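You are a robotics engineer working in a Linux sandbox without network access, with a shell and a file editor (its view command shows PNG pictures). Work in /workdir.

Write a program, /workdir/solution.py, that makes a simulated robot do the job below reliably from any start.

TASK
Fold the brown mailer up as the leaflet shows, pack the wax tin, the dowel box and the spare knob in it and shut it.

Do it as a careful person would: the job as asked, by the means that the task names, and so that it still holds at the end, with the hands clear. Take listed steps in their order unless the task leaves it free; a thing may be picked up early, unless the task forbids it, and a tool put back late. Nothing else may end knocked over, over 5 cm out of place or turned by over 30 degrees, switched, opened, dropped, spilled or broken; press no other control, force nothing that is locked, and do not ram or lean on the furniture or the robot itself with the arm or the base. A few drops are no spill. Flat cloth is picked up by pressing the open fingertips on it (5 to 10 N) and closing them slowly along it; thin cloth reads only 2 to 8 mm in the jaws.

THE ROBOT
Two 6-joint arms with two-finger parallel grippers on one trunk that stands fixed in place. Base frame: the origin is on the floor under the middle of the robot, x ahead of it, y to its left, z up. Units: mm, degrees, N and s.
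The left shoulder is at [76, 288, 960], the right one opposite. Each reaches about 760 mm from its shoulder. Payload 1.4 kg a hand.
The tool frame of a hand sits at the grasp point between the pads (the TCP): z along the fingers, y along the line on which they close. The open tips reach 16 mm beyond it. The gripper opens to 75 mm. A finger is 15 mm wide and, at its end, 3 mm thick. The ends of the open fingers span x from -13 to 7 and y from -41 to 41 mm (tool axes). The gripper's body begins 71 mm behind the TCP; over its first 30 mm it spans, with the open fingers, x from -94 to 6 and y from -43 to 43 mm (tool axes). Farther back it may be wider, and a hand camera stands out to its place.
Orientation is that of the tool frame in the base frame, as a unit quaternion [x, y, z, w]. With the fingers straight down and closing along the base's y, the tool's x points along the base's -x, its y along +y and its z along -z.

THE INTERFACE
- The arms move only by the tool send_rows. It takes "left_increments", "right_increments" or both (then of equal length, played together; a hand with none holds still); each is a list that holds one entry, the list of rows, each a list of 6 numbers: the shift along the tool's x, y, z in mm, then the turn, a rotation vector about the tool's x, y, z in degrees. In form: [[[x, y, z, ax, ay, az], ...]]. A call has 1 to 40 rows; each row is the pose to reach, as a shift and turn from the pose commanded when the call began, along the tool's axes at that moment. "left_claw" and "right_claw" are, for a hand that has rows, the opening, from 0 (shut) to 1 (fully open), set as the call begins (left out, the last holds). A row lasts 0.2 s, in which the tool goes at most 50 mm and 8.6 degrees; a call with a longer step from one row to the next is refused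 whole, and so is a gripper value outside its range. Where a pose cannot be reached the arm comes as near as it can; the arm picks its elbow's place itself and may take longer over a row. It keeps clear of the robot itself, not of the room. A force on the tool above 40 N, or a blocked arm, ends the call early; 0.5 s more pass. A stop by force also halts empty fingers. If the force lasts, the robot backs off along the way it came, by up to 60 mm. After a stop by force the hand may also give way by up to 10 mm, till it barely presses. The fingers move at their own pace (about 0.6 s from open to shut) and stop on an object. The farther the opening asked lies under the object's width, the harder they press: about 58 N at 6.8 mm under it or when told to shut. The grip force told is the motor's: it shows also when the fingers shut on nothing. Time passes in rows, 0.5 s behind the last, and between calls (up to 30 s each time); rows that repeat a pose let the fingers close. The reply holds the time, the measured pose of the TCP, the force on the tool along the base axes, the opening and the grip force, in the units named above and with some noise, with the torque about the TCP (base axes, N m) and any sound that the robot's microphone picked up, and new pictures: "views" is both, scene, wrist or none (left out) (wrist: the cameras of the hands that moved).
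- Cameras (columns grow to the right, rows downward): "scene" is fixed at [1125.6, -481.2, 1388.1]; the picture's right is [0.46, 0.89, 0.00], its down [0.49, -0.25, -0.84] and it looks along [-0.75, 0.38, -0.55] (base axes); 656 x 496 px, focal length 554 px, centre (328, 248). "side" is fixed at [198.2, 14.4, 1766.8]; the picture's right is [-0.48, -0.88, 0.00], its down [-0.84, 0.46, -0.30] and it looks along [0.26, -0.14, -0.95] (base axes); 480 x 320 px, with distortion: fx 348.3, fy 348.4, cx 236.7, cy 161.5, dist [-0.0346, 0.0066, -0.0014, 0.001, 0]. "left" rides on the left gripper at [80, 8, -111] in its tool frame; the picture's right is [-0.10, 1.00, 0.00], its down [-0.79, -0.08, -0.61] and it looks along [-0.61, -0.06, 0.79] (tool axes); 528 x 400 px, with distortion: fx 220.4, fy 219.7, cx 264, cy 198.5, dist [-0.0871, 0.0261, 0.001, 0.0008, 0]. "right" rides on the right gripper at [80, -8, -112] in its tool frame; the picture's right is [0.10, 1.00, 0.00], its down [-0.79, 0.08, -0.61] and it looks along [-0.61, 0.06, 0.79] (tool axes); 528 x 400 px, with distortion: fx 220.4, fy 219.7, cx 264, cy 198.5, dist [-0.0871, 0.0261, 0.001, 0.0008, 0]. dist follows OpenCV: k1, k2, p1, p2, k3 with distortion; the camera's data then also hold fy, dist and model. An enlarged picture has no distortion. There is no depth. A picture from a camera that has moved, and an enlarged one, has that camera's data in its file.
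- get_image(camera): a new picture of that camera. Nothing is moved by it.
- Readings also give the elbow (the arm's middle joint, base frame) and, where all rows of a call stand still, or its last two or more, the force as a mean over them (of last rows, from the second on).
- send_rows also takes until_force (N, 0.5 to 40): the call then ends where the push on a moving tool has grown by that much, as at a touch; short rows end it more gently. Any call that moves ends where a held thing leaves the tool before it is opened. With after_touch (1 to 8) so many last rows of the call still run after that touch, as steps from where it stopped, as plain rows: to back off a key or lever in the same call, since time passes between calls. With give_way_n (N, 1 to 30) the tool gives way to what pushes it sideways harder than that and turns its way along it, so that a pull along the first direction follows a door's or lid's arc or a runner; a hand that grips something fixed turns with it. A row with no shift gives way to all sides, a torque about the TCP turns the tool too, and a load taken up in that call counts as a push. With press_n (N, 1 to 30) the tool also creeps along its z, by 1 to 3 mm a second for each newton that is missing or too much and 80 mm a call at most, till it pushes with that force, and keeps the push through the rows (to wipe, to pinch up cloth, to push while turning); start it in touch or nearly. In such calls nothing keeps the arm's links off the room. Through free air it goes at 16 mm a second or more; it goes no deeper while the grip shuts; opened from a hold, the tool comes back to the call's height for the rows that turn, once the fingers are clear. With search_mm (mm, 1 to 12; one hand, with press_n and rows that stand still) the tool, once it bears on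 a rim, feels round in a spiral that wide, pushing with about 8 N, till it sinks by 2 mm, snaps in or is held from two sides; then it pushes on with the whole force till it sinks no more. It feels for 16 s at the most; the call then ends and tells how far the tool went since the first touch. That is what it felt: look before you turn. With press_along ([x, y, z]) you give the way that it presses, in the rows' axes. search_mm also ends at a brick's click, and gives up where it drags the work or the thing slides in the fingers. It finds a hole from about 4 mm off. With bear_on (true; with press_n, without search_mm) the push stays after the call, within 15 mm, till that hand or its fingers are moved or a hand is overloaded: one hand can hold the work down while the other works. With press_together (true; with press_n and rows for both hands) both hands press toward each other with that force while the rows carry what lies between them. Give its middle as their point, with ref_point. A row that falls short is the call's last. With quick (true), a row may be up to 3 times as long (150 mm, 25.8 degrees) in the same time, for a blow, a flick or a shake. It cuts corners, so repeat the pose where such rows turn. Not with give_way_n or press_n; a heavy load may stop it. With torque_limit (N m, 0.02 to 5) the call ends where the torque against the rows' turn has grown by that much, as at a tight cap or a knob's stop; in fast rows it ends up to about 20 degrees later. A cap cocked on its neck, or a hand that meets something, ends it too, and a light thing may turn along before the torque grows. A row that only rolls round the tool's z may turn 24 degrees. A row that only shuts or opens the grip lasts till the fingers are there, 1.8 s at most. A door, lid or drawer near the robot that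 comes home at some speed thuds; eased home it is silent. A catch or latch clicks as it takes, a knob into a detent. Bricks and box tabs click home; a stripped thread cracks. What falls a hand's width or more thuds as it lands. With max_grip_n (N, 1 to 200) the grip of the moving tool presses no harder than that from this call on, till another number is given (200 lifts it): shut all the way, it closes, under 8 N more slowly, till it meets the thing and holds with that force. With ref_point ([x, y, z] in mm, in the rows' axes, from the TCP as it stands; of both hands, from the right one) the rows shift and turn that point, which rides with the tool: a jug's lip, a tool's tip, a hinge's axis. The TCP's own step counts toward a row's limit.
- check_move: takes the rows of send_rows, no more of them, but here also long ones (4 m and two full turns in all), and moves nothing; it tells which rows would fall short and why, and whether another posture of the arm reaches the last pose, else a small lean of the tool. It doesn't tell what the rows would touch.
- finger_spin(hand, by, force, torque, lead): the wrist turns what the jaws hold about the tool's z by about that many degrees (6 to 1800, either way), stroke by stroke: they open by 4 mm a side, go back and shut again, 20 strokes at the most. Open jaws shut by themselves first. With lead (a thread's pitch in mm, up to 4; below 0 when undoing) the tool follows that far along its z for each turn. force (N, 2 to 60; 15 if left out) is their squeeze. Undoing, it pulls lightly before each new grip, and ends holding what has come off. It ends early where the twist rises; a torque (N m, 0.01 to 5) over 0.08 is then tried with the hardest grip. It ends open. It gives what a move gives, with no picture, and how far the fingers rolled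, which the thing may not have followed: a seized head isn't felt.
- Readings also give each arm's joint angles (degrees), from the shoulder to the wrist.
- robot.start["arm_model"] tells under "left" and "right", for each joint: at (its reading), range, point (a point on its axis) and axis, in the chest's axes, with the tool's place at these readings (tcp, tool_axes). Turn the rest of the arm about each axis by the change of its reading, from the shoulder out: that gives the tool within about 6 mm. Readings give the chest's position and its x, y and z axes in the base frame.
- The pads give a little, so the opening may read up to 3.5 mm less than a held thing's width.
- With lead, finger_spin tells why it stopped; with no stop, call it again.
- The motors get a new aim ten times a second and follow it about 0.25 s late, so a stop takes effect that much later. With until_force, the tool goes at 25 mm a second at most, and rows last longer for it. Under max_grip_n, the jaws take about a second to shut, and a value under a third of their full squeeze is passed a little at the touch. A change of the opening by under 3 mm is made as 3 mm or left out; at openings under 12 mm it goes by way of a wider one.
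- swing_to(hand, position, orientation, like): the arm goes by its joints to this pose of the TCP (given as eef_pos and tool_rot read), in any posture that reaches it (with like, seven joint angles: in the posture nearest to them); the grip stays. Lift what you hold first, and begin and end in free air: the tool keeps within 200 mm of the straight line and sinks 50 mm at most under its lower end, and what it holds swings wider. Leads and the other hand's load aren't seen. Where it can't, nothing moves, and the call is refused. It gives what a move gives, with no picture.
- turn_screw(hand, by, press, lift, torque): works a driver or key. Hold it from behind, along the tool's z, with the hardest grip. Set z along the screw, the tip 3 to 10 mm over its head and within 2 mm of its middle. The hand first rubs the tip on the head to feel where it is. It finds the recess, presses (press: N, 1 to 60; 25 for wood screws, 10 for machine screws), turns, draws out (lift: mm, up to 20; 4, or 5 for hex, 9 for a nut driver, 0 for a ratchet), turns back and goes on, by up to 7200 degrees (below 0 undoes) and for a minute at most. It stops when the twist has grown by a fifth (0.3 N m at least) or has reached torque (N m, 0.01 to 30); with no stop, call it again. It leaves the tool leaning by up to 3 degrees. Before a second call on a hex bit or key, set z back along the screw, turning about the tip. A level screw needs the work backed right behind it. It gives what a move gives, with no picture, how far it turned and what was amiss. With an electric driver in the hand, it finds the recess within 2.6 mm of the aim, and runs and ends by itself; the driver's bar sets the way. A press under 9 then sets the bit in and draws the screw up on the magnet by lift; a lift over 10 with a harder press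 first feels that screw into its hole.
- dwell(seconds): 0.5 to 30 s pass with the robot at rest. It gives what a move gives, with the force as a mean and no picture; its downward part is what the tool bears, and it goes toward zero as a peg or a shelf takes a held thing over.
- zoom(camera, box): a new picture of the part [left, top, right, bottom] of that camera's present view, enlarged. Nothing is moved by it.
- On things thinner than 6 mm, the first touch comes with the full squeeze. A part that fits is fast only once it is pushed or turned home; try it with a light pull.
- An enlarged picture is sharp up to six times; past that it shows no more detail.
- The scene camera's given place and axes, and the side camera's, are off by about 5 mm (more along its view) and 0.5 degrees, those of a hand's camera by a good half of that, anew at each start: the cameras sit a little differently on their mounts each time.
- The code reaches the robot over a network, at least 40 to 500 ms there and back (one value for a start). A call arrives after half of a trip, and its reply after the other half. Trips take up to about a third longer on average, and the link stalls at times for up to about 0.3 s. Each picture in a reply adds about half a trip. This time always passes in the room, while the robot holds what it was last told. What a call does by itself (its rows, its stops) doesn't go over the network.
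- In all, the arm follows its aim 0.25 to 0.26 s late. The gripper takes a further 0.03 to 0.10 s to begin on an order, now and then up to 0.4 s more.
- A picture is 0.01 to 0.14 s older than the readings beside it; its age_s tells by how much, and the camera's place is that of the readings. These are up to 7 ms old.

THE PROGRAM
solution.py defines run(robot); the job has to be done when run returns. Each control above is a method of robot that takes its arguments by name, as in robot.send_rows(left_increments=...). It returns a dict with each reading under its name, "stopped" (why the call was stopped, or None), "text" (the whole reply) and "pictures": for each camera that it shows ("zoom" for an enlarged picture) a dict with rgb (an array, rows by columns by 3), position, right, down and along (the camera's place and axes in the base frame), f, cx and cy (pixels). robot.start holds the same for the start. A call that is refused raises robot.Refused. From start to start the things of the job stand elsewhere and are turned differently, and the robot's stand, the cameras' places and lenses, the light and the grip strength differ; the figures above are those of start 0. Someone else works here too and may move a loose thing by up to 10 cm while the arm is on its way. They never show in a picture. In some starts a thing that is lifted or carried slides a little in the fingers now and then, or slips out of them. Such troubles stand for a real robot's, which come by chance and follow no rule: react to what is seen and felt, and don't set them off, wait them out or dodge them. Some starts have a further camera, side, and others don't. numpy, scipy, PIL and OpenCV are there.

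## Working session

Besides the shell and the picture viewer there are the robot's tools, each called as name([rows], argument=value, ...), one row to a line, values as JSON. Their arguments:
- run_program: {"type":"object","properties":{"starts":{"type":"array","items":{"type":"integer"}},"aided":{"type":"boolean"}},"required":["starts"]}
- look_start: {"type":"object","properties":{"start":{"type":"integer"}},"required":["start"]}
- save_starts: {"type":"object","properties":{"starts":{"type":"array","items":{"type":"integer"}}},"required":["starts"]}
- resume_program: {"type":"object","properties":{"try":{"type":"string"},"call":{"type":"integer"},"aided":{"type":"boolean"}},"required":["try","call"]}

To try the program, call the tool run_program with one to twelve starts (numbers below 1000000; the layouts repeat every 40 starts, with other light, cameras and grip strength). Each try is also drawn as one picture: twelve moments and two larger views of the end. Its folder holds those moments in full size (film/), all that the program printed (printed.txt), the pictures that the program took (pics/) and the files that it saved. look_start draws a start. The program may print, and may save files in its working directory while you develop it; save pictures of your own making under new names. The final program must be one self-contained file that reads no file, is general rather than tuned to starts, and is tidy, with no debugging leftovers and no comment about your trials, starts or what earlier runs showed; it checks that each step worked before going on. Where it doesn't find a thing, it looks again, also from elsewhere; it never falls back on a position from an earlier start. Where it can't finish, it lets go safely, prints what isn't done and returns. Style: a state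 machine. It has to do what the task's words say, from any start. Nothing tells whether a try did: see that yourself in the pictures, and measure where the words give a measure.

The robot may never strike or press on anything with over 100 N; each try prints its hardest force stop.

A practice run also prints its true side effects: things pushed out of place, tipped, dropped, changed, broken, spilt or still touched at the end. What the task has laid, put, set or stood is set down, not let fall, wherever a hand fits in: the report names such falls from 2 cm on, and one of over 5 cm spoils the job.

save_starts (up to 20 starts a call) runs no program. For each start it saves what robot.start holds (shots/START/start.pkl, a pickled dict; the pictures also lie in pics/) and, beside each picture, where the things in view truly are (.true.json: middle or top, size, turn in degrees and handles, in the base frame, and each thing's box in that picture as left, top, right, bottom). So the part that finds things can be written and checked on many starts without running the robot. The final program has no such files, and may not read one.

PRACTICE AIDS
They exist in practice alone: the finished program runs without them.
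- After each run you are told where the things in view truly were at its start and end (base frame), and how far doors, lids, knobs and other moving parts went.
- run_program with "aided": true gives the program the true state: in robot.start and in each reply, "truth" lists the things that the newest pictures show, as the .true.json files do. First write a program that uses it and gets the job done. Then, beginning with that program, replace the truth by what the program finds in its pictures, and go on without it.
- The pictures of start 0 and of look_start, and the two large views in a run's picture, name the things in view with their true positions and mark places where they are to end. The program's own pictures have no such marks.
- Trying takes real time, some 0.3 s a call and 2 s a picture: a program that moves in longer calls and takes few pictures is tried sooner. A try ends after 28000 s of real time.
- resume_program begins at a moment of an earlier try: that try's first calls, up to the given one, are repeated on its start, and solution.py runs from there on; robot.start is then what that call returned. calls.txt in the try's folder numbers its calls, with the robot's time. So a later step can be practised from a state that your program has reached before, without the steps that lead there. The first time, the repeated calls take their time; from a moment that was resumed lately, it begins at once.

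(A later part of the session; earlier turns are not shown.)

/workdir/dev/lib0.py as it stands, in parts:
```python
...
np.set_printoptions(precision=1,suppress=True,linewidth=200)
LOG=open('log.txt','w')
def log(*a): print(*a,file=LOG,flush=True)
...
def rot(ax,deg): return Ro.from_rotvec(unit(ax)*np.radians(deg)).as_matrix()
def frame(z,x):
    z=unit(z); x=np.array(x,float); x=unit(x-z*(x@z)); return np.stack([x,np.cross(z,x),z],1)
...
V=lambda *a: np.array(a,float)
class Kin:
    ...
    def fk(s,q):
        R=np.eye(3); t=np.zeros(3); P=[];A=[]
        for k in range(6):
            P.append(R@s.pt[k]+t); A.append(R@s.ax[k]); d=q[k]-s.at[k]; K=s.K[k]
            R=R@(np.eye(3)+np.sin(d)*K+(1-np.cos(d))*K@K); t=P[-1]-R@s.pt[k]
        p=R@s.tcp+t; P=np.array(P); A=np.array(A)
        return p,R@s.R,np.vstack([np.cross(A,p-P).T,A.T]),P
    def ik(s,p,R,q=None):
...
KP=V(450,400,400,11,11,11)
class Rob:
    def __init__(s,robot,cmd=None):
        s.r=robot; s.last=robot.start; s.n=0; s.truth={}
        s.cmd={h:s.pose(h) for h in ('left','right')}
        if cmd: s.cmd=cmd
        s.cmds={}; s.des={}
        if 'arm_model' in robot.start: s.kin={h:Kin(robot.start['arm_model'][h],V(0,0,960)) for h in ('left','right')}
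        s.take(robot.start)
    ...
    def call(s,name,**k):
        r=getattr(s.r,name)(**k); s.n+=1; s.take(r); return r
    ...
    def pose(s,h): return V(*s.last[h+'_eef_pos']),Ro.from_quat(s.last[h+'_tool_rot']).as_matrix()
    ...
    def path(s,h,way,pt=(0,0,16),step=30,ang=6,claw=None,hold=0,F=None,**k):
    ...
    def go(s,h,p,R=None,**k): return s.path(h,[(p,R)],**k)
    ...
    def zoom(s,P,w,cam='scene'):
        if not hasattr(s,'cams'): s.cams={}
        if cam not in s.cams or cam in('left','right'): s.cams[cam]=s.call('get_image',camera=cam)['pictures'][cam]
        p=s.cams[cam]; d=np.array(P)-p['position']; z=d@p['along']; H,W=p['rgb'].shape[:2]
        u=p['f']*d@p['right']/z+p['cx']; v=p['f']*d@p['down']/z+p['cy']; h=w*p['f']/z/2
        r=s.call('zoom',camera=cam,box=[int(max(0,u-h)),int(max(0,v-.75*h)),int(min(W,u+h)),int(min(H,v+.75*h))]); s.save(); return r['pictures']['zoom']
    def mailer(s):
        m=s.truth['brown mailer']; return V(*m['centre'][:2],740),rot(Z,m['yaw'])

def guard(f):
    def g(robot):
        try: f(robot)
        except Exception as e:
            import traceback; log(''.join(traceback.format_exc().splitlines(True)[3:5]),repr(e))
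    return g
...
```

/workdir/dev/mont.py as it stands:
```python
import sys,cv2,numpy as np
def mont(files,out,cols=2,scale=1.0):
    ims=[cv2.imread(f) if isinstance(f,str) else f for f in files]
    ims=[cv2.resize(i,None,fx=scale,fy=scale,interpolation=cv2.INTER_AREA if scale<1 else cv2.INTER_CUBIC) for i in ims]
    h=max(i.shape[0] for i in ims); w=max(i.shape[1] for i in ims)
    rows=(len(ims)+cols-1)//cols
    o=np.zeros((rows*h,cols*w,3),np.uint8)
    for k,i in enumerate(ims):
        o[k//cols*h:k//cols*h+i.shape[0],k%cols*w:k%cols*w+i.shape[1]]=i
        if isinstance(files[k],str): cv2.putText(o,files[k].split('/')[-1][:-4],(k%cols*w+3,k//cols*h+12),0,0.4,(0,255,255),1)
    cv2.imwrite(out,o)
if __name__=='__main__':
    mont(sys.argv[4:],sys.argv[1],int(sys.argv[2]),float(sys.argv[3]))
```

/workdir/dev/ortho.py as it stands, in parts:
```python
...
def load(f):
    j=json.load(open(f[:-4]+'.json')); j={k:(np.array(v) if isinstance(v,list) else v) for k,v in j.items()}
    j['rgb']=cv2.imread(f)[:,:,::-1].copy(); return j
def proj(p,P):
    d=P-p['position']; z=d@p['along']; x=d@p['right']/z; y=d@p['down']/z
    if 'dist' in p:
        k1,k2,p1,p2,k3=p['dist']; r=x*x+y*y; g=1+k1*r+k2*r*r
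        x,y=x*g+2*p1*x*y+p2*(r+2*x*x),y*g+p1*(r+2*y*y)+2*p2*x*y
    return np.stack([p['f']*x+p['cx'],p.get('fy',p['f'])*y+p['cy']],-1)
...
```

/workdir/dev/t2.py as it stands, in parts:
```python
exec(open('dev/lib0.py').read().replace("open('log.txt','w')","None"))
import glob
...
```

View /workdir/dev/v.png

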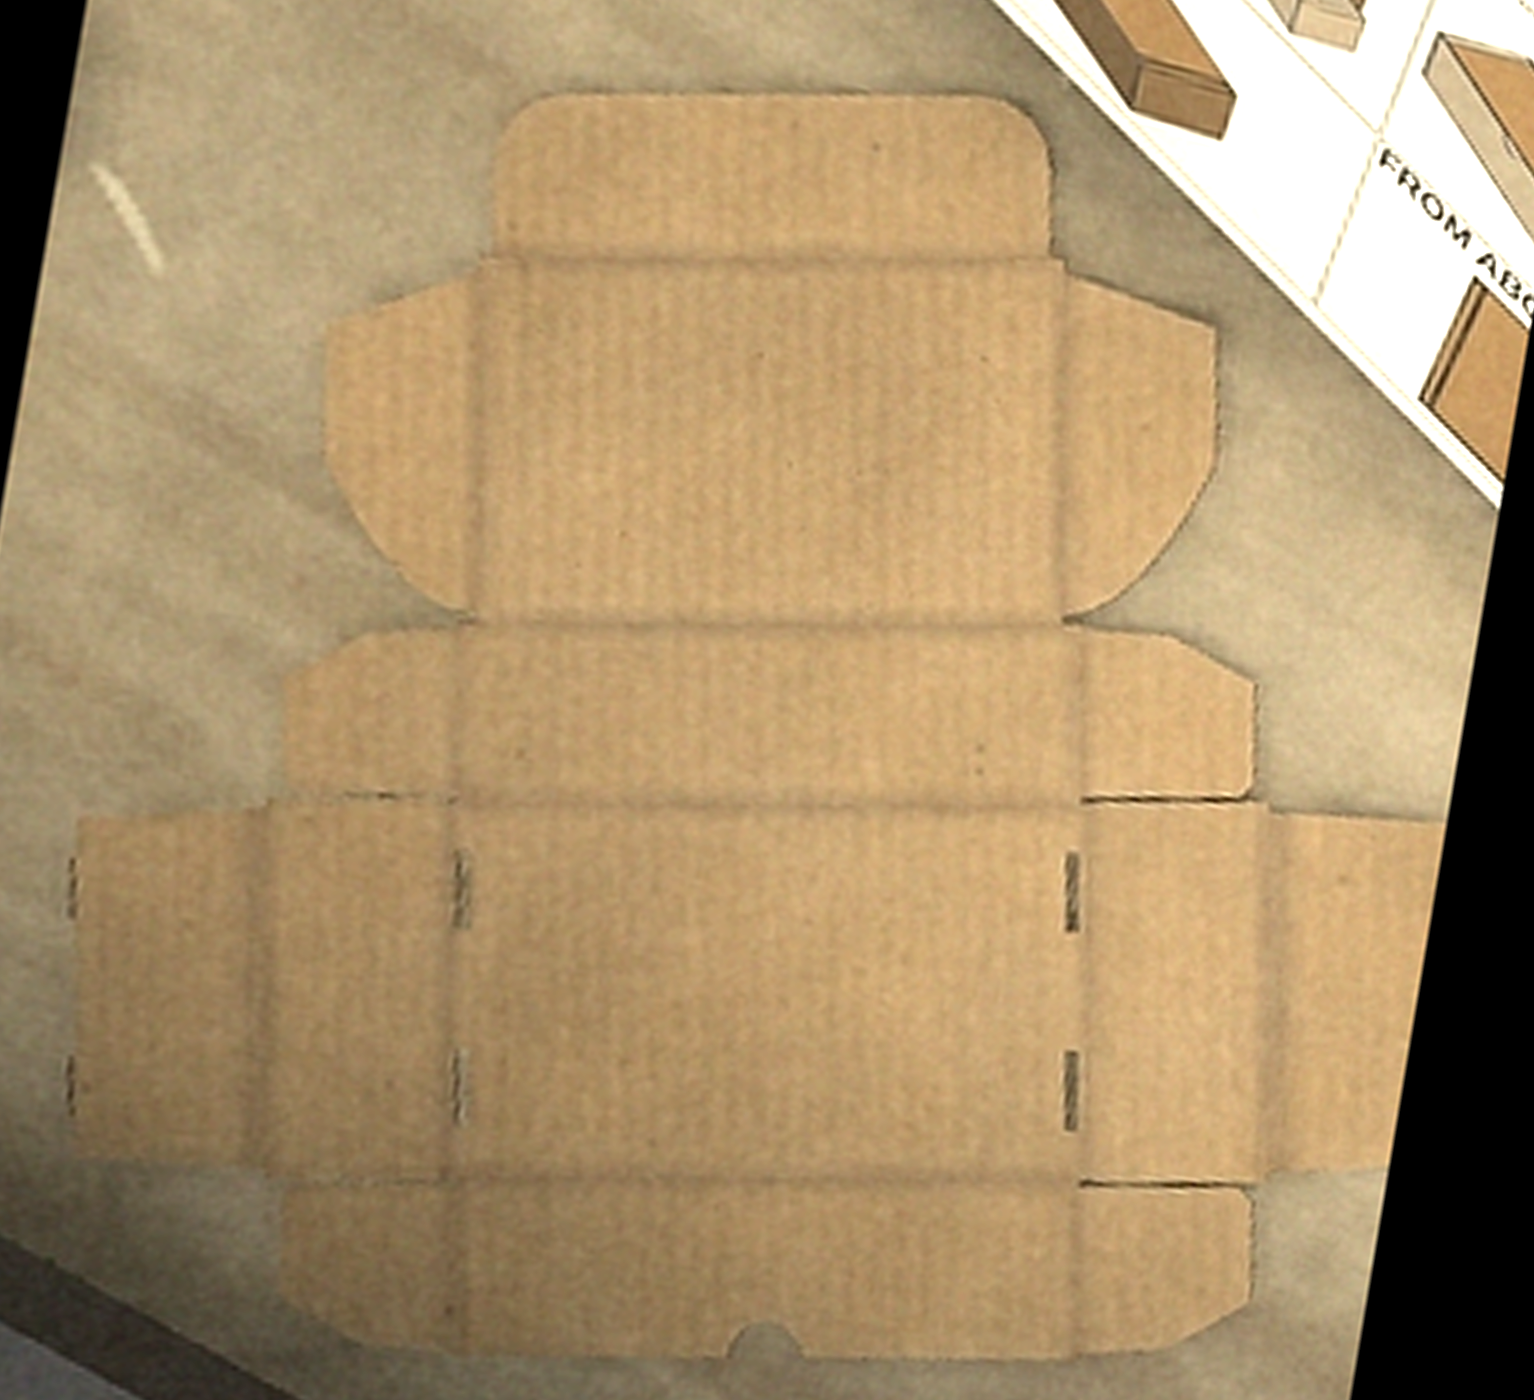

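```bash
cd /workdir; cat > dev/flat.py <<'EOF'
import pickle,cv2,numpy as np,sys
from scipy.spatial.transform import Rotation as Ro
from scipy.ndimage import map_coordinates
sys.path.insert(0,'dev')
from ortho import proj
np.set_printoptions(precision=2,suppress=True,linewidth=200)
def arc(cx,cy,r,a0,a1,n=5): return [(cx+r*np.cos(a),cy+r*np.sin(a)) for a in np.radians(np.linspace(a0,a1,n))]
HALF=[(0,269.2)]+arc(61.3,247.2,22,90,0)+[(83.3,219.6),(87.4,219.6),(87.4,215.5),(133.5,199),(133.7,165),(130,152),(122,139),(112,126),(100,116),(87.4,111),(93.4,109),(120,106),(145.7,92),(145.7,60),(145.7,56),(149.8,56),(154.6,53.5),(207.7,51),
 (207.7,-51),(154.6,-53.5),(149.8,-56),(145.7,-56),(145.7,-60),(145.7,-92),(120,-106),(93.4,-109),(90,-109.3),(11,-109.3)]+arc(0,-109.3,11,20,90,4)
def samples(step=5):
    P=[];N=[];I=[]
    H=np.array(HALF)
    for sx in (1,-1):
        for i in range(len(H)-1):
            a,b=H[i]*[sx,1],H[i+1]*[sx,1]; L=np.linalg.norm(b-a)
            if L<5: continue
            n=max(1,int(L/step)); d=(b-a)/L
            for k in range(n): P.append(a+(b-a)*(k+.5)/n); N.append(sx*np.array([-d[1],d[0]])); I.append(i)
    P=np.c_[P,np.full(len(P),1.6)]; N=np.c_[N,np.zeros(len(N))]
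    return P,N,np.array(I)
def cardness(rgb):
    f=rgb.astype(np.float32)+4; L=f.mean(2)
    return np.log(f[...,0]/f[...,2])*.5+np.log(f[...,0]/f[...,1]),L
def moved(p,x):
    R=Ro.from_rotvec(np.radians(x[3:])).as_matrix(); q=dict(p); q['position']=p['position']+x[:3]
    for k in ('right','down','along'): q[k]=R@p[k]
    return q
def fit(p,P,N,mask=None,ranges=(30,30,16,16,8,8,4,4,3),x=None):
    C,L=cardness(p['rgb']); x=np.zeros(6) if x is None else x.copy(); H,W=C.shape
    bad=(L<42) if mask is None else mask
    bad=cv2.dilate(bad.astype(np.uint8),np.ones((5,5),np.uint8))
    for rg in ranges:
        q=moved(p,x); uv=proj(q,P); T=np.cross(N,[0,0,1.]); t=proj(q,P+T)-uv; t/=np.linalg.norm(t,axis=1)[:,None]
        n=np.c_[-t[:,1],t[:,0]]; n*=np.sign(((proj(q,P+N)-uv)*n).sum(1))[:,None]
        d=P-q['position']; z=d@q['along']
        ok=(z>20)&(uv[:,0]>3)&(uv[:,0]<W-4)&(uv[:,1]>3)&(uv[:,1]<H-4)&(np.linalg.norm(d,axis=1)<2*z)
        w=max(2,rg//3); s=np.arange(-rg-w,rg+w+.1,.5)
        g=uv[:,None]+n[:,None]*s[None,:,None]
        def samp(I,b=cv2.INTER_LINEAR): return np.mean([cv2.remap(I,(g+k*t[:,None]).astype(np.float32),None,b,borderMode=cv2.BORDER_REPLICATE) for k in (-1.5,0,1.5)],0)
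        c=samp(C); b=samp(bad.astype(np.float32))
        k=np.arange(-2*w,2*w+1); ker=np.sign(k)*(1-np.abs(k)/(2*w+1)); ker/=np.abs(ker).sum()/2
        r=-cv2.filter2D(c,-1,ker[None].astype(np.float32)); r[cv2.dilate(b,np.ones((1,2*w+1),np.uint8))>0]=0
        r=r[:,2*w:-2*w]; ss=s[2*w:-2*w]
        j=np.argmax(r*np.exp(-(ss/rg)**2*.4),1); j=np.clip(j,1,len(ss)-2); i=np.arange(len(j))
        a0,a1,a2=r[i,j-1],r[i,j],r[i,j+1]; off=ss[j]+.5*np.clip(.5*(a0-a2)/np.minimum(a0-2*a1+a2,-1e-6),-1,1)
        ok&=a1>.06
        J=np.stack([((proj(moved(p,x+e*.1),P)-uv)*n).sum(1)*10 for e in np.eye(6)],1)
        dx=np.zeros(6); pri=1/np.array([8,8,8,4,4,4.])**2
        for it in range(8):
            sg=max(.5,rg/4*(2 if it<3 else 1)); e=off-J@dx; ww=ok/(1+(e/sg)**2)**2/sg**2/4
            A=J.T@(J*ww[:,None])+np.diag(pri); dx=np.linalg.solve(A,J.T@(ww*off)-pri*x)
        x+=dx
    e=off-J@dx
    return x,dict(ok=ok,e=e,uv=uv,n=n,off=off,cov=np.linalg.inv(A),mm=e/np.abs(((proj(q,P+N)-uv)*n).sum(1)))
if __name__=='__main__':
    from mont import mont
    D,T=pickle.load(open('runs/021_start9/cal.pkl','rb'))
    a=np.radians(-61.2); M=Ro.from_rotvec([0,0,a]).as_matrix(); P,N,I=samples(); P=P@M.T+[321,111,740]; N=N@M.T
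    ims=[]; E={}
    for d in D:
        p=d['pic']; p['rgb']=cv2.imdecode(p['rgb'],1)
        x,r=fit(p,P,N); d['x']=x; d['cov']=r['cov']; inl=r['ok']&(abs(r['e'])<1.5); d['inl']=inl.sum()/r['ok'].sum()
        print(d['h'],x,np.sqrt(np.diag(r['cov'])),r['ok'].sum(),inl.sum(),'%.2f'%r['e'][inl].std())
        if d['inl']>.8:
            for i,m in zip(I[r['ok']],r['mm'][r['ok']]): E.setdefault(i,[]).append(m)
        im=p['rgb'][:,:,::-1].copy()
        for u,o,g in zip(r['uv'],r['ok'],inl):
            if 0<u[0]<528 and 0<u[1]<400: cv2.circle(im,(int(round(u[0])),int(round(u[1]))),1,(0,255,0) if g else (0,0,255) if o else (255,0,0),-1)
        ims.append(im)
    for i in sorted(E): print(HALF[i],HALF[i+1],len(E[i]),'%.2f'%np.median(E[i]))
    mont(ims[:6]+ims[22:28],'dev/v.png',4,.8)
    pickle.dump(D,open('dev/cal9.pkl','wb'))
EOF
python3 dev/flat.py | sed 's/np.float64//g' | cut -c1-150
```

```text
left [-0.53  4.59 -3.74  1.35 -0.05  1.32] [2.04 2.85 1.17 0.42 0.33 0.17] 111 97 0.68
left [ 3.9   2.21 -3.58  1.73  0.38  1.58] [2.57 2.49 1.45 0.39 0.38 0.25] 104 87 0.61
left [ 0.96  5.37 -5.55  1.69 -0.26  1.59] [2.44 2.1  1.83 0.36 0.39 0.23] 95 83 0.61
left [ 0.77  4.52 -4.17  1.68 -0.26  1.25] [1.79 1.5  1.1  0.33 0.36 0.22] 58 43 0.50
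left [ 2.05  4.63 -1.24  0.96  0.24  1.48] [5.66 2.63 2.3  0.73 0.83 0.36] 26 24 0.70
left [ 1.24 -0.36 -1.17  1.26  0.88  1.4 ] [2.01 2.8  0.93 0.44 0.53 0.16] 59 46 0.51
left [ 3.39  3.79 -5.19  1.57  0.35  1.43] [3.81 3.3  1.42 0.56 0.73 0.21] 74 61 0.77
left [ 3.83  6.03 -7.95  1.91 -0.43  1.26] [1.16 1.06 1.45 0.24 0.19 0.17] 167 158 0.57
left [ 2.72  8.   -3.97  1.23  0.12  1.4 ] [1.63 2.53 1.59 0.41 0.25 0.18] 142 122 0.69
left [-2.8   0.17 -7.53  2.49 -1.32  1.81] [2.46 2.14 1.12 0.43 0.54 0.18] 87 69 0.65
left [ 1.46  6.28 -3.39  0.98  0.06  1.7 ] [2.05 1.4  1.26 0.29 0.29 0.26] 96 83 0.61
left [ 3.5   2.95 -6.79  1.98  0.29  1.4 ] [1.9  2.82 1.13 0.42 0.32 0.19] 122 93 0.72
left [-4.07  3.22  0.4   1.67 -0.69  1.42] [2.81 2.49 1.59 0.55 0.62 0.2 ] 76 53 0.69
left [ 4.44  6.   -5.62  1.21  0.36  1.47] [2.37 2.42 1.15 0.32 0.41 0.29] 113 89 0.62
left [ 3.12  5.27 -6.43  1.86  0.02  1.71] [1.41 1.41 1.22 0.3  0.28 0.17] 97 83 0.65
left [ 5.57  2.37 -3.09  1.57 -0.35  1.21] [1.56 2.08 1.   0.31 0.3  0.16] 117 100 0.65
left [ 5.25  2.98 -1.16  1.02  1.3   0.87] [1.25 1.33 1.23 0.22 0.33 0.17] 93 84 0.53
left [-0.24  5.01 -5.83  1.31  0.52  1.21] [2.67 2.76 0.98 0.44 0.46 0.14] 91 77 0.72
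left [-2.21  3.67 -3.87  1.49 -0.75  1.49] [1.65 3.32 0.79 0.45 0.3  0.23] 105 85 0.67
left [ 2.25  3.51 -2.1   1.29 -0.78  1.09] [1.42 2.39 0.57 0.34 0.32 0.16] 80 67 0.59
left [ 4.14  6.55 -7.06  1.81  0.06  1.08] [1.7  2.14 1.6  0.36 0.25 0.21] 128 106 0.62
left [5.43 2.48 0.05 1.41 1.32 1.34] [1.02 2.41 0.85 0.33 0.27 0.26] 91 75 0.59
right [ 1.86 -5.13  2.51 -1.86  0.15 -0.52] [1.5  1.53 1.73 0.31 0.23 0.14] 180 152 0.58
right [ 0.01 -4.92 -0.36 -1.28  0.5  -0.56] [4.84 2.05 2.9  0.46 0.78 0.35] 85 79 0.60
right [ 0.69 -5.93 -0.11 -1.89 -0.2  -0.62] [1.63 1.67 1.99 0.33 0.26 0.17] 146 128 0.59
right [-0.11 -5.21 -2.64 -1.8   1.27 -0.04] [2.94 3.09 1.1  0.38 0.32 0.57] 89 79 0.74
right [  0.97 -11.32  -2.83  -1.98   0.49  -0.61] [1.45 0.69 0.92 0.21 0.25 0.19] 108 95 0.53
right [ 2.93 -6.47 -2.22 -2.08  0.02 -0.59] [1.53 1.35 1.18 0.29 0.29 0.13] 118 101 0.61
right [-3.52 -2.34  0.54 -1.87  0.33 -0.9 ] [1.18 1.66 1.24 0.3  0.18 0.16] 145 120 0.62
right [-5.22 -3.68 -0.45 -2.07  0.5  -1.05] [0.93 1.72 1.42 0.32 0.25 0.18] 108 91 0.65
right [-4.32 -0.2  -3.55 -1.79  0.45 -0.46] [1.19 2.24 0.98 0.33 0.34 0.2 ] 96 84 0.68
right [ 3.36 -8.63 -3.03 -1.42  0.64 -0.31] [1.77 0.93 1.24 0.23 0.34 0.15] 135 125 0.54
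right [-4.04 -2.35  1.83 -1.63  0.56 -0.65] [1.37 1.71 1.96 0.34 0.23 0.18] 149 133 0.56
right [ 0.39 -6.74  0.82 -1.75 -0.06 -0.53] [1.86 1.45 1.92 0.44 0.41 0.18] 87 81 0.58
right [-1.51 -9.62 -3.5  -1.59  0.1  -0.49] [1.53 1.04 1.72 0.26 0.33 0.14] 133 123 0.52
right [-0.71 -9.53 -2.02 -1.46  0.29 -0.63] [1.45 0.55 1.43 0.2  0.37 0.18] 127 122 0.53
right [ 0.59  0.92  0.75 -1.46  0.98 -0.11] [1.55 2.18 1.47 0.38 0.3  0.18] 90 82 0.58
right [-1.16 -5.75 -2.09 -0.77  0.52 -0.73] [3.78 1.13 3.32 0.35 0.74 0.33] 103 82 0.62
right [  0.01 -11.64  -5.36  -1.32   0.07  -0.55] [0.69 0.57 0.81 0.16 0.17 0.12] 140 125 0.60
right [ 1.46 -7.41 -3.69 -2.03 -0.44 -1.03] [2.16 1.42 0.89 0.25 0.31 0.23] 101 86 0.63
right [-4.57 -5.14 -1.61 -1.93  0.32 -0.67] [1.52 2.04 1.07 0.32 0.27 0.14] 137 117 0.65
right [ 2.59 -9.07 -4.48 -1.79 -0.08 -0.14] [1.68 1.42 1.12 0.28 0.32 0.15] 117 103 0.63
right [-3.25 -7.36 -1.56 -1.42  0.37 -0.75] [0.99 1.   1.33 0.23 0.2  0.15] 165 151 0.53
right [ 5.55 -7.74  0.48 -1.63  0.27 -0.8 ] [1.71 1.13 1.33 0.26 0.3  0.13] 149 122 0.60
(0, 269.2) ((61.3), (269.2)) 376 0.33
((61.3), (269.2)) ((69.71903551203198), (267.5253497152483)) 24 0.62
((69.71903551203198), (267.5253497152483)) ((76.85634918610404), (262.75634918610405)) 15 0.25
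((76.85634918610404), (262.75634918610405)) ((81.6253497152483), (255.61903551203196)) 24 0.06
((81.6253497152483), (255.61903551203196)) ((83.3), (247.2)) 21 0.21
((83.3), (247.2)) (83.3, 219.6) 131 0.37
(87.4, 215.5) (133.5, 199) 224 0.96
(133.5, 199) (133.7, 165) 216 -0.38
(133.7, 165) (130, 152) 71 0.22
(130, 152) (122, 139) 91 0.02
(122, 139) (112, 126) 116 0.34
(112, 126) (100, 116) 115 0.70
(100, 116) (87.4, 111) 45 0.56
(87.4, 111) (93.4, 109) 6 4.79
(93.4, 109) (120, 106) 101 0.18
(120, 106) (145.7, 92) 148 0.44
(145.7, 92) (145.7, 60) 181 -0.53
(149.8, 56) (154.6, 53.5) 38 0.17
(154.6, 53.5) (207.7, 51) 285 0.33
(207.7, 51) (207.7, -51) 690 -0.06
(207.7, -51) (154.6, -53.5) 302 -0.12
(154.6, -53.5) (149.8, -56) 32 -1.18
(145.7, -60) (145.7, -92) 192 -0.16
(145.7, -92) (120, -106) 143 0.17
(120, -106) (93.4, -109) 140 0.16
(90, -109.3) (11, -109.3) 495 0.04
```

View /workdir/dev/v.png

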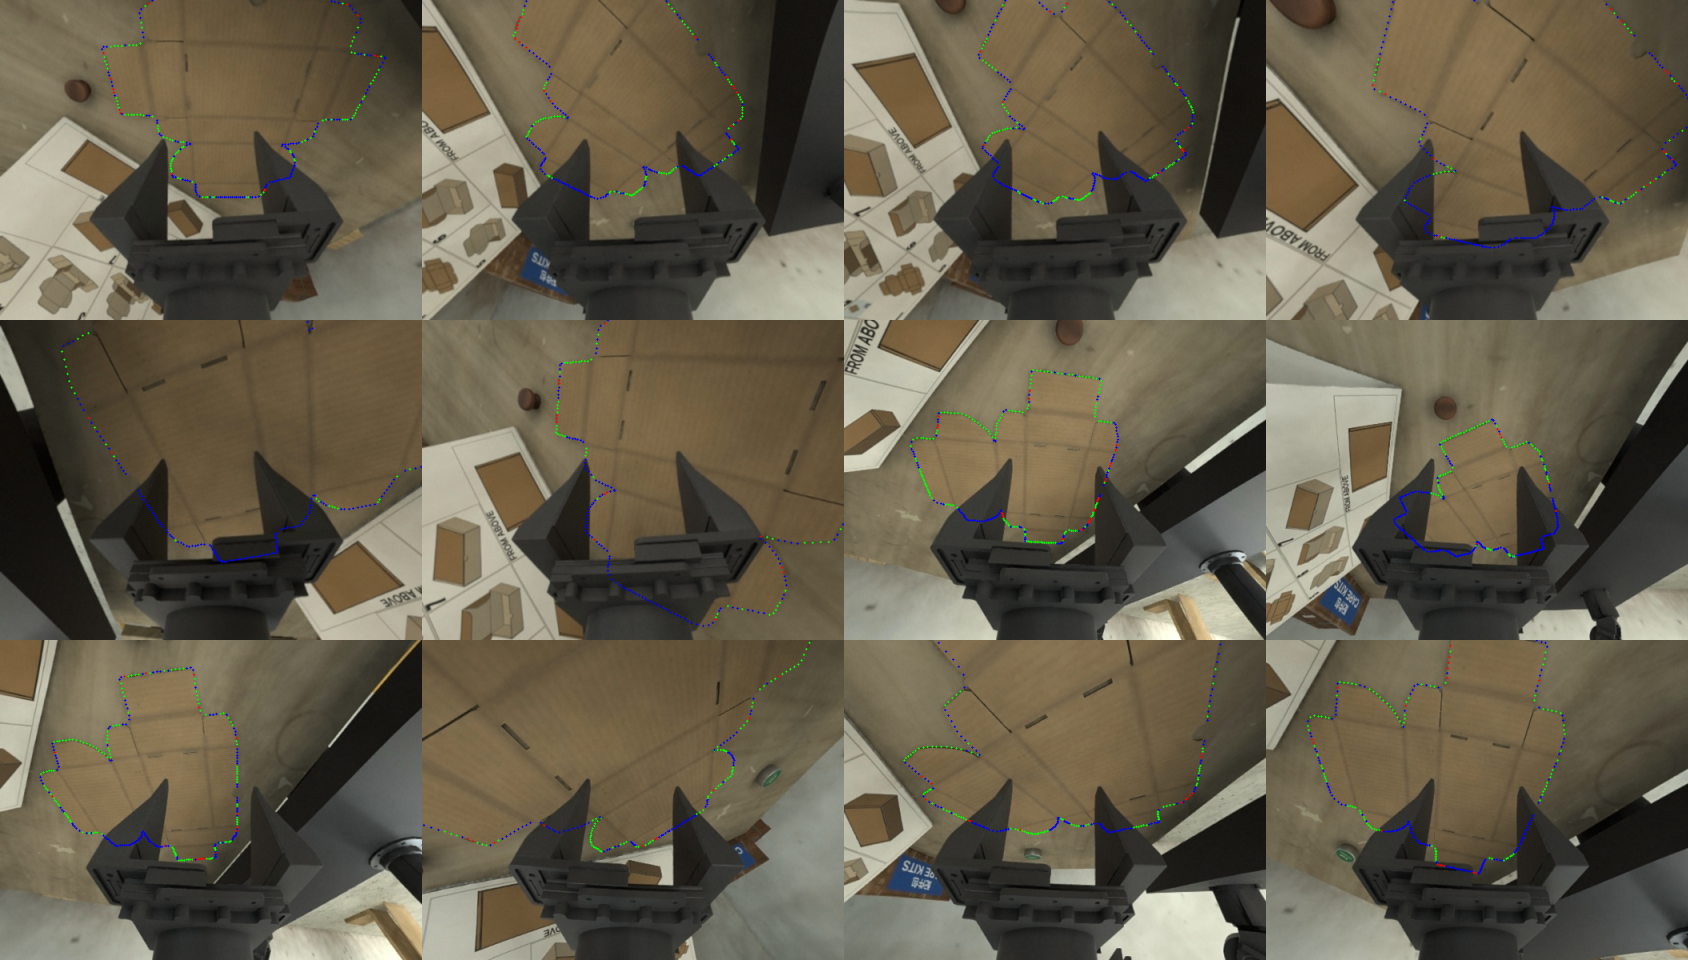

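```bash
cd /workdir; cat > dev/t4.py <<'EOF'
import sys,pickle,glob; sys.path.insert(0,'dev')
from flat import *
src=open('dev/lib0.py').read().replace("LOG=open('log.txt','w')",''); exec(src)
np.set_printoptions(precision=2,suppress=True,linewidth=200)
D=pickle.load(open('dev/cal9.pkl','rb')); st=pickle.load(open('shots/9/start.pkl','rb'))
M=rot(Z,-61.2); P,N,I=samples(3); P=P@M.T+[321,111,740]; N=N@M.T
import json
files={tuple(json.load(open(f))['position']):f for f in glob.glob('runs/021_start9/pics/*_left.json')+glob.glob('runs/021_start9/pics/*_right.json')}
for d in D:
    f=files[tuple(d['pic']['position'])]; d['pic']['rgb']=cv2.imread(f[:-4]+'png')[:,:,::-1].copy()
    d['x'],r=fit(d['pic'],P,N,x=d['x'],ranges=(8,4,4,3,3)); d['cov']=r['cov']
    d['info']=np.linalg.inv(r['cov'])
print(r['e'][r['ok']&(abs(r['e'])<1.5)].std())
pickle.dump(D,open('dev/cal9b.pkl','wb'))
EOF
python3 dev/t4.py; cat > dev/t5.py <<'EOF'
import sys,pickle,glob; sys.path.insert(0,'dev')
src=open('dev/lib0.py').read().replace("LOG=open('log.txt','w')",''); exec(src)
np.set_printoptions(precision=2,suppress=True,linewidth=200)
D=pickle.load(open('dev/cal9b.pkl','rb')); st=pickle.load(open('shots/9/start.pkl','rb'))
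def sk(v): return np.cross(np.eye(3),v)
for h in ('left','right'):
    K=Kin(st['arm_model'][h],V(0,0,960)); rows=[]
    for d in [d for d in D if d['h']==h]:
        q=np.radians(np.array(d['q'])[K.i]); p,R,J,pts=K.fk(q); c=d['pic']['position']; A=J[3:].T; r=np.pi/180
        Jj=np.vstack([np.cross(A,c-pts).T*r,A.T])
        Jb=np.block([[np.eye(3),-sk(c-K.pt[0])*r],[np.zeros((3,3)),np.eye(3)]])
        Jc=np.block([[R,np.zeros((3,3))],[np.zeros((3,3)),R]])
        # gravity moments
        com=p+R@V(-30,0,-110); tau=np.array([A[k]@np.cross(com-pts[k],-Z) for k in range(6)])/100
        tip=p+R@V(0,0,16); Tt=np.c_[np.eye(3),-sk(tip-c)*r]
        rows.append(dict(j=Jj,b=Jb,c=Jc,g=Jj*tau,y=d['x'],W=d['info'],T=Tt,q=q))
    pri=dict(j=[2]*6,b=[4,4,4,2,2,2],c=[3,3,3,.4,.4,.4],g=[1]*6)
    for use in ('b','jc','bc','jbc','jbcg'):
        s=np.concatenate([pri[k] for k in use]); Js=[np.hstack([r[k] for k in use]) for r in rows]
        def solve(idx):
            return np.linalg.solve(sum(Js[i].T@rows[i]['W']@Js[i] for i in idx)+np.diag(1/s**2.),sum(Js[i].T@rows[i]['W']@rows[i]['y'] for i in idx))
        th=solve(range(len(rows))); e=[rows[i]['y']-Js[i]@solve([k for k in range(len(rows)) if k!=i]) for i in range(len(rows))]
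        te=np.array([r['T']@x for r,x in zip(rows,e)])
        print(h,use,'chi2 %.1f'%np.mean([x@r['W']@x for r,x in zip(rows,e)]),'tip rms',np.sqrt((te**2).mean(0)),'rot',np.sqrt((np.array(e)[:,3:]**2).mean(0)),th)
    print('meas sd at tip',np.mean([np.sqrt(np.diag(r['T']@np.linalg.inv(r['W'])@r['T'].T)) for r in rows],0))
EOF
python3 dev/t5.py
```

```text
0.5160575432458376
left b chi2 436.9 tip rms [2.38 2.38 2.19] rot [0.67 0.64 0.22] [-1.34  0.37  7.91  1.19  0.93  1.32]
left jc chi2 147.6 tip rms [1.56 1.74 1.5 ] rot [0.47 0.35 0.17] [-0.67  0.48 -0.42  1.04  0.66  0.74 -1.58  0.7   1.15 -0.22 -0.22 -0.08]
left bc chi2 245.0 tip rms [1.9  1.94 1.56] rot [0.6  0.48 0.21] [ 2.77  4.22  8.6   0.65  0.95  0.38  0.84 -0.54  4.88 -0.3  -0.79 -1.01]
left jbc chi2 50.6 tip rms [1.15 1.11 0.65] rot [0.32 0.35 0.12] [-0.03  1.9   0.    1.3   0.12  1.4   5.82  0.87 -8.18 -0.27 -2.11  0.03 -1.88  0.8  -5.04 -0.08 -0.09 -0.05]
left jbcg chi2 34.0 tip rms [0.93 0.79 0.68] rot [0.21 0.3  0.12] [-0.13  0.59 -0.23  1.64  0.26  1.21  5.2   0.15 -4.42 -0.18 -1.65  0.13 -0.93  0.86  0.06 -0.02  0.03 -0.04  0.    0.19  0.05  0.91  1.23  1.02]
meas sd at tip [0.59 0.7  0.51]
right b chi2 568.5 tip rms [3.12 3.8  3.42] rot [0.87 0.51 0.24] [ -1.97 -10.36  -1.96  -0.73   0.17  -0.37]
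right jc chi2 149.0 tip rms [1.65 1.61 1.45] rot [0.25 0.55 0.23] [-0.78  1.74 -0.81  0.9  -0.05 -0.14  5.24  1.51 -6.75  0.43  0.24  0.01]
right bc chi2 144.8 tip rms [1.32 1.68 1.74] rot [0.41 0.23 0.17] [ 1.31 -1.7   4.46 -1.78  0.37 -0.21  6.55  1.54 -4.87 -0.03  0.11  0.47]
right jbc chi2 47.5 tip rms [1.05 1.33 0.93] rot [0.21 0.23 0.16] [-0.01  1.53 -0.23  1.43 -0.71  0.8   6.14 -1.   -8.48 -0.07 -1.79 -0.01  5.82  0.2  -6.98  0.21  0.07 -0.06]
right jbcg chi2 36.8 tip rms [0.93 1.04 0.83] rot [0.18 0.14 0.15] [-0.01  1.61 -0.91  1.01 -0.59  0.76  5.26 -2.72 -2.9   0.24 -1.8  -0.01  5.   -0.04 -1.7   0.18  0.26 -0.02  0.    0.03  0.36  0.4   1.16  0.17]
meas sd at tip [0.58 0.53 0.66]
```

```bash
cd /workdir; cat > dev/t6.py <<'EOF'
import sys,pickle,glob; sys.path.insert(0,'dev')
import cv2,numpy as np
from mont import mont
from ortho import proj
from scipy.spatial.transform import Rotation as Ro
D=pickle.load(open('dev/cal9b.pkl','rb'))
ims=[]
for h in ('left','right'):
    d=[d for d in D if d['h']==h]
    med=np.median([x['pic']['rgb'] for x in d],0).astype(np.uint8)[:,:,::-1]
    p,R=d[0]['pose']; pic=d[0]['pic']
    im=cv2.resize(cv2.convertScaleAbs(med[140:300,170:370],alpha=1.8),None,fx=5,fy=5,interpolation=cv2.INTER_CUBIC)
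    for s in (1,-1):
        for t in ((6,37.5,16),(-6,37.5,16),(6,39.5,16),(6,37.5,-15),(6,44.5,-15),(-45,37.5,-29),(6,37.5,-55)):
            u=(proj(pic,p+R@(np.array(t)*[1,s,1]))-[170,140]+.5)*5-.5
            cv2.circle(im,(int(u[0]),int(u[1])),3,(0,255,255),-1)
    ims.append(im)
    print(R.T@(pic['position']-p),R.T@pic['along'],R.T@pic['right'])
mont(ims,'dev/v.png',2,.9)
EOF
python3 dev/t6.py
```

```text
[  80.43020761    7.26953445 -111.93312992] [-0.60834296 -0.05838811  0.79160678] [-9.62020663e-02  9.95413041e-01 -6.15838830e-04]
[  80.70892347   -8.10077905 -112.02993819] [-0.60902132  0.05951674  0.79104581] [9.78147277e-02 9.95160490e-01 4.77962675e-04]
```

View /workdir/dev/v.png

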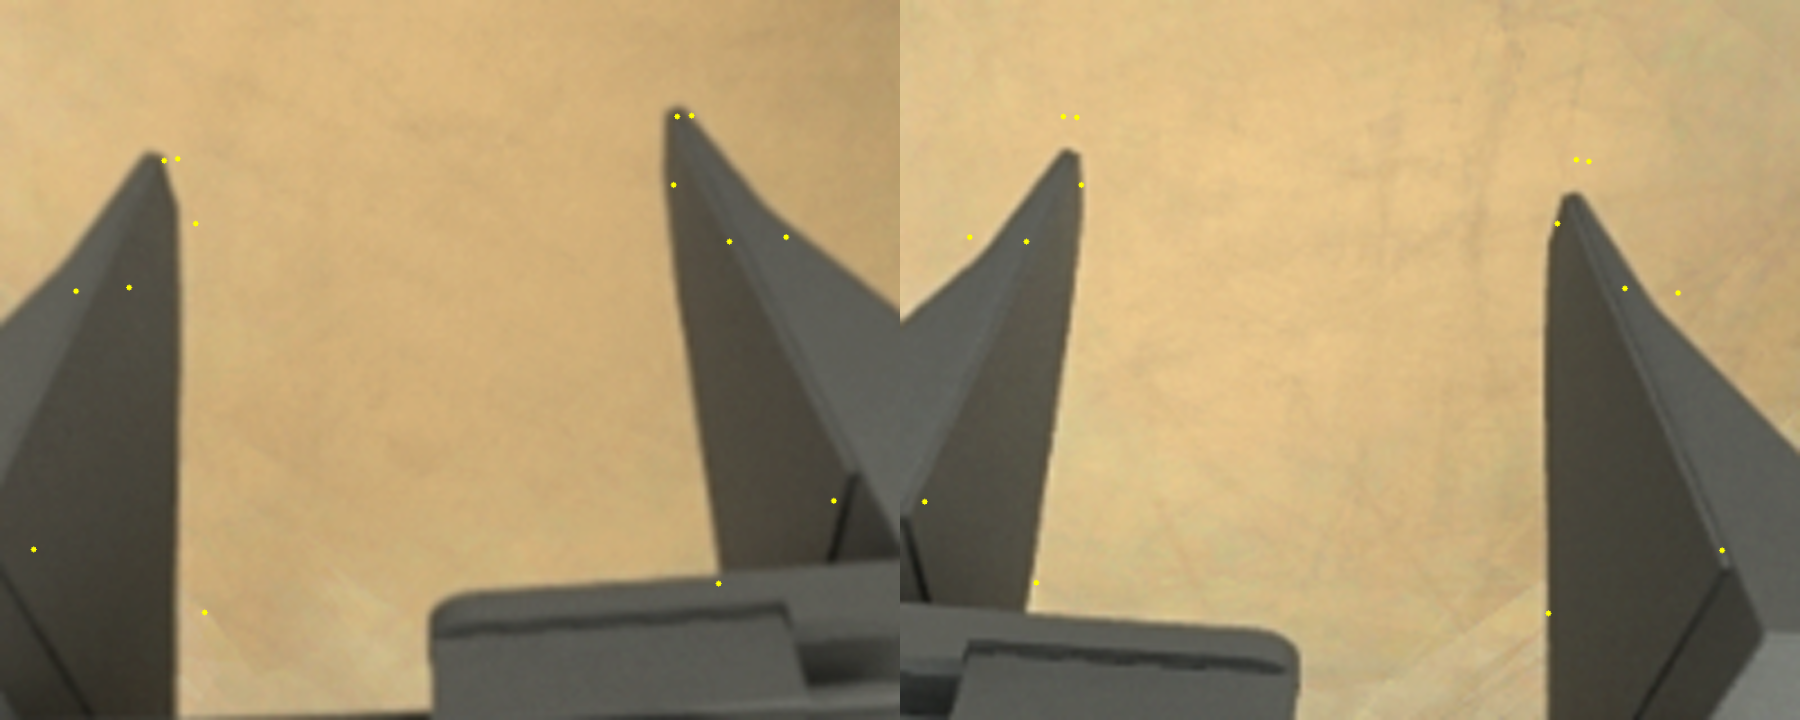

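```bash
cd /workdir
cat > dev/t7.py <<'EOF'
import sys,pickle,glob; sys.path.insert(0,'dev')
src=open('dev/lib0.py').read().replace("LOG=open('log.txt','w')",''); exec(src)
from ortho import proj
np.set_printoptions(precision=2,suppress=True,linewidth=200)
D=pickle.load(open('dev/cal9b.pkl','rb')); st=pickle.load(open('shots/9/start.pkl','rb'))
def sk(v): return np.cross(np.eye(3),v)
def apex(im,u):
    g=im.astype(np.float32)[...,0]; u0,v0=int(u[0])-14,int(u[1])-14
    w=cv2.resize(g[v0:v0+32,u0:u0+28],None,fx=8,fy=8,interpolation=cv2.INTER_CUBIC)
    m=w<(np.percentile(w,3)*.5+np.percentile(w[:30],50)*.5)+5; ys,xs=np.nonzero(m); top=ys<ys.min()+16
    return V((xs[top].mean()+.5)/8-.5+u0,(ys.min()+.5)/8-.5+v0+.5)
out={}
for h in ('left','right'):
    K=Kin(st['arm_model'][h],V(0,0,960)); Js=[];Ws=[];ys=[]; Dh=[d for d in D if d['h']==h]
    for d in Dh:
        q=np.radians(np.array(d['q'])[K.i]); p,R,J,pts=K.fk(q); c=d['pic']['position']; A=J[3:].T; r=np.pi/180
        Jj=np.vstack([np.cross(A,c-pts).T*r,A.T])
        Jb=np.block([[np.eye(3),-sk(c-K.pt[0])*r],[np.zeros((3,3)),np.eye(3)]])
        Jc=np.block([[R,np.zeros((3,3))],[np.zeros((3,3)),R]])
        com=p+R@V(-30,0,-110); tau=np.array([A[k]@np.cross(com-pts[k],-Z) for k in range(6)])/100
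        Js.append(np.hstack([Jj,Jb,Jj*tau,Jc])); Ws.append(d['info']/6); ys.append(d['x'])
    s=np.r_[[2]*6,4,4,4,2,2,2,[1]*6,3,3,3,.4,.4,.4]
    H=sum(J.T@W@J for J,W in zip(Js,Ws))+np.diag(1/s**2); g=sum(J.T@W@y for J,W,y in zip(Js,Ws,ys))
    th=np.linalg.solve(H,g); print(h,th[18:])
    from flat import moved
    med=np.median([x['pic']['rgb'] for x in Dh],0); p,R=Dh[0]['pose']; pic=Dh[0]['pic']
    for sg in (1,-1):
        P=p+R@V(6,38.5*sg,16); u=proj(pic,P); m=apex(med,u)
        J=np.stack([proj(moved(pic,np.r_[R@e[:3],R@e[3:]]),P)-u for e in np.eye(6)],1); J=np.c_[np.zeros((2,18)),J]
        print(m-u,J@th); H=H+J.T@J/.5**2; g=g+J.T@(m-u)/.5**2
    th=np.linalg.solve(H,g); print(th); out[h]=th
pickle.dump(out,open('dev/theta9.pkl','wb'))
EOF
python3 dev/t7.py
```

```text
left [-0.96  0.79  0.05 -0.02  0.03 -0.07]
[-1.48 -1.67] [-1.3  -0.96]
[-4.36 -1.13] [-1.68 -0.98]
[-0.14  0.74 -0.2   1.58  0.21  1.48  4.85 -0.31 -3.1  -0.04 -1.64  0.14  0.    0.15  0.03  0.92  1.31  0.13 -1.7   2.05  0.54  0.04  0.11  0.26]
right [ 4.98  0.01 -1.64  0.18  0.26  0.01]
[-2.16  7.52] [-1.79  6.01]
[-0.62  7.58] [1.5 6.3]
[-0.01  1.53 -0.78  0.83 -0.56  0.43  5.16 -3.06 -0.52  0.23 -1.74 -0.01  0.    0.04  0.35  0.56  1.49 -0.02  5.03  1.03 -0.02  0.22  0.29  0.32]
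```

```bash
cd /workdir; cat > dev/lib1.py <<'EOF'
def sk(v): return np.cross(np.eye(3),v)
class Cal(Rob):
    """poses in and out are TRUE poses"""
    def setcal(s,start): s.th=pickle.load(open(f'/workdir/dev/theta{start}.pkl','rb'))
    def q(s,h): return np.radians(np.array(s.last[h+'_joint angles'])[s.kin[h].i])
    def err(s,h,q):
        K=s.kin[h]; p,R,J,pts=K.fk(q); A=J[3:].T; r=np.pi/180
        Jj=np.vstack([J[:3]*r,J[3:]]); Jb=np.block([[np.eye(3),-sk(p-K.pt[0])*r],[np.zeros((3,3)),np.eye(3)]])
        com=p+R@V(-30,0,-110); tau=np.array([A[k]@np.cross(com-pts[k],-Z) for k in range(6)])/100
        e=np.hstack([Jj,Jb,Jj*tau])@s.th[h][:18]; return e[:3],Ro.from_rotvec(e[3:]*r).as_matrix()
    def true(s,h):
        p,R=s.pose(h); d,E=s.err(h,s.q(h)); return p+d,E@R
    def tip(s,h,pt=(0,0,16)): p,R=s.true(h); return p+R@V(*pt)
    def aim(s,h,p,R,q,F=None,pt=None,M=None):
        K=s.kin[h]; q,m=K.ik(p,R,q)
        if m<0: log('  ik margin',m,p)
        d,E=s.err(h,q); p,R=p-d,E.T@R
        if F is not None:
            q,m=K.ik(p,R,q); J=K.fk(q)[2]
            p,R=K.fk(q-J.T@np.r_[F,np.cross(R@pt,F)+(0 if M is None else M*1000)]/1000/KP)[:2]
        return p,R,q
    def swing(s,h,p,R,pt=(0,0,16)):
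        p=p-R@V(*pt); a,A,q=s.aim(h,p,R,None)
        like=list(np.degrees(np.insert(q,2,0)))
        s.call('swing_to',hand=h,position=list(a),orientation=list(Ro.from_matrix(A).as_quat()),like=like); s.cmd[h]=(a,A); s.des[h]=(p,R); s.save()
    def interp(s,h,way,pt,step,ang):
        p0,R0=s.des.get(h) or s.true(h); P=[]; a,A=p0+R0@pt,R0
        for b,B in way:
            B=A if B is None else B
            rv=Ro.from_matrix(A.T@B).as_rotvec()
            n=int(max(1,np.ceil(np.linalg.norm(b-a)/step),np.ceil(np.degrees(np.linalg.norm(rv))/ang)))
            for i in range(1,n+1):
                R=A@Ro.from_rotvec(rv*i/n).as_matrix(); P.append((a+(b-a)*i/n-R@pt,R))
            a,A=b,B
        return P
    def path(s,h,way,pt=(0,0,16),claw=None,F=None,M=None,**k): return s.multi({h:dict(way=way,pt=pt,claw=claw,F=F,M=M)},**k)
    def multi(s,jobs,step=30,ang=6,hold=0,**k):
        Ps={h:s.interp(h,j['way'],V(*j.get('pt',(0,0,16))),step,ang) for h,j in jobs.items()}
        n=max(map(len,Ps.values())); kk=dict(k)
        for h,j in jobs.items():
            P=Ps[h]; s.des[h]=P[-1]; q=s.q(h); Q=[]
            for p,R in P:
                p,R,q=s.aim(h,p,R,q,j.get('F'),V(*j.get('pt',(0,0,16))),j.get('M')); Q.append((p,R))
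            Ps[h]=Q+[Q[-1]]*(n-len(Q)+hold)
            if j.get('claw') is not None: kk[h+'_claw']=j['claw']
        for i in range(0,n+hold,40):
            for h in jobs:
                p0,R0=s.cmd[h]
                kk[h+'_increments']=[[[float(v) for v in np.r_[R0.T@(p-p0),Ro.from_matrix(R0.T@R).as_rotvec(degrees=True)]] for p,R in Ps[h][i:i+40]]]
            r=s.call('send_rows',**kk)
            for h in jobs: s.cmd[h]=Ps[h][i:i+40][-1]
            extra=[l for l in r['text'].split('\n') if not l.startswith(('left_','right_','chest','clock','left joints','right joints','stops so','stopped'))]
            if extra: log('  text',extra)
            if 'out of reach' in r['text'] or 'passed its limit' in r['text']: raise SystemError('short')
            if r['stopped'] or 'press_n' in k:
                log('  stopped',r['stopped'])
                for h in jobs: s.cmd[h]=s.pose(h); s.des[h]=s.true(h)
                break
        s.save(); return r
    def save(s):
        s.cmds[s.n]=(dict(s.cmd),{k:v for k,v in s.last.items() if k not in('pictures','text','truth')},dict(s.truth),dict(s.des)); pickle.dump(s.cmds,open('cmds.pkl','wb'))
    def look(s,cam='side'): s.call('get_image',camera=cam); s.save()
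def begin(robot,start):
    r=Cal(robot); r.setcal(start); return r
def resume(robot,run,n):
    cmd,last,truth,des=pickle.load(open(f'/workdir/runs/{run}/cmds.pkl','rb'))[n]; st=int(run.split('start')[1])
    if 'left_eef_pos' not in robot.start: robot.start.update(last)
    robot.start['arm_model']=pickle.load(open('/workdir/shots/%d/start.pkl'%(st%40),'rb'))['arm_model']
    r=Cal(robot,dict(cmd)); r.n=n; r.des=dict(des); r.setcal(st)
    for k,v in truth.items(): r.truth.setdefault(k,v)
    return r
DOWN=frame(-Z,-X); PARK={'left':V(230,480,980),'right':V(230,-480,980)}
EOF
cat > dev/mk.sh <<'EOF'
cd /workdir; (cat dev/lib0.py dev/lib1.py dev/exp.py; echo "run=guard(run)") > solution.py; mkdir -p dev/old; cp dev/exp.py dev/old/exp_$(ls -d runs/* | sort -V | tail -1 | cut -c6-8)_next.py
EOF
cat > dev/exp.py <<'EOF'
def run(robot):
    r=begin(robot,9); h='left'
    def setup():
        global o,u,R0,s
        c,M=r.mailer(); o=c+M@V(25,-56,0); u=-M[:,1]; R0=frame(-Z,-M[:,0]); s=np.sign(R0[:,1]@u)
    setup()
    R=lambda t: rot(np.cross(u,Z),t)@R0
    def rep(t):
        d=r.tip(h)-o; T=r.true(h)[1]
        r.rep((t,V(d@u,d[2]),'tilt %.1f'%np.degrees(np.arcsin(T[:,2]@u)),'w',r.last[h+'_gripper_width'],r.last[h+'_grip_force'],'M%.2f'%(V(*r.last[h+'_moment'])@np.cross(u,Z))),h)
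    r.swing(h,o+18.5*u+60*Z,R(-2)); r.go(h,o+18.5*u+6*Z,hold=2); rep('hover')
    p=o+18.5*u+.8*Z
    r.go(h,p,F=14*Z,hold=1); rep('down')
    r.go(h,p,F=14*Z,claw=0,max_grip_n=14,hold=5); rep('clamp'); r.zoom(r.tip(h),130,h)
    pi=(0,-s*r.last[h+'_gripper_width']/2,16); p=r.tip(h,pi); p[2]=741.6; r.des[h]=r.true(h)
    for t in (0,10,20,30,40,48):
        r.go(h,p,R(t),pt=pi,F=24*Z,ang=4); rep(t)
        if r.last[h+'_gripper_width']<40: break
    r.zoom(r.tip(h),130,h)
EOF
sh dev/mk.sh
```

```text
(no output)
```

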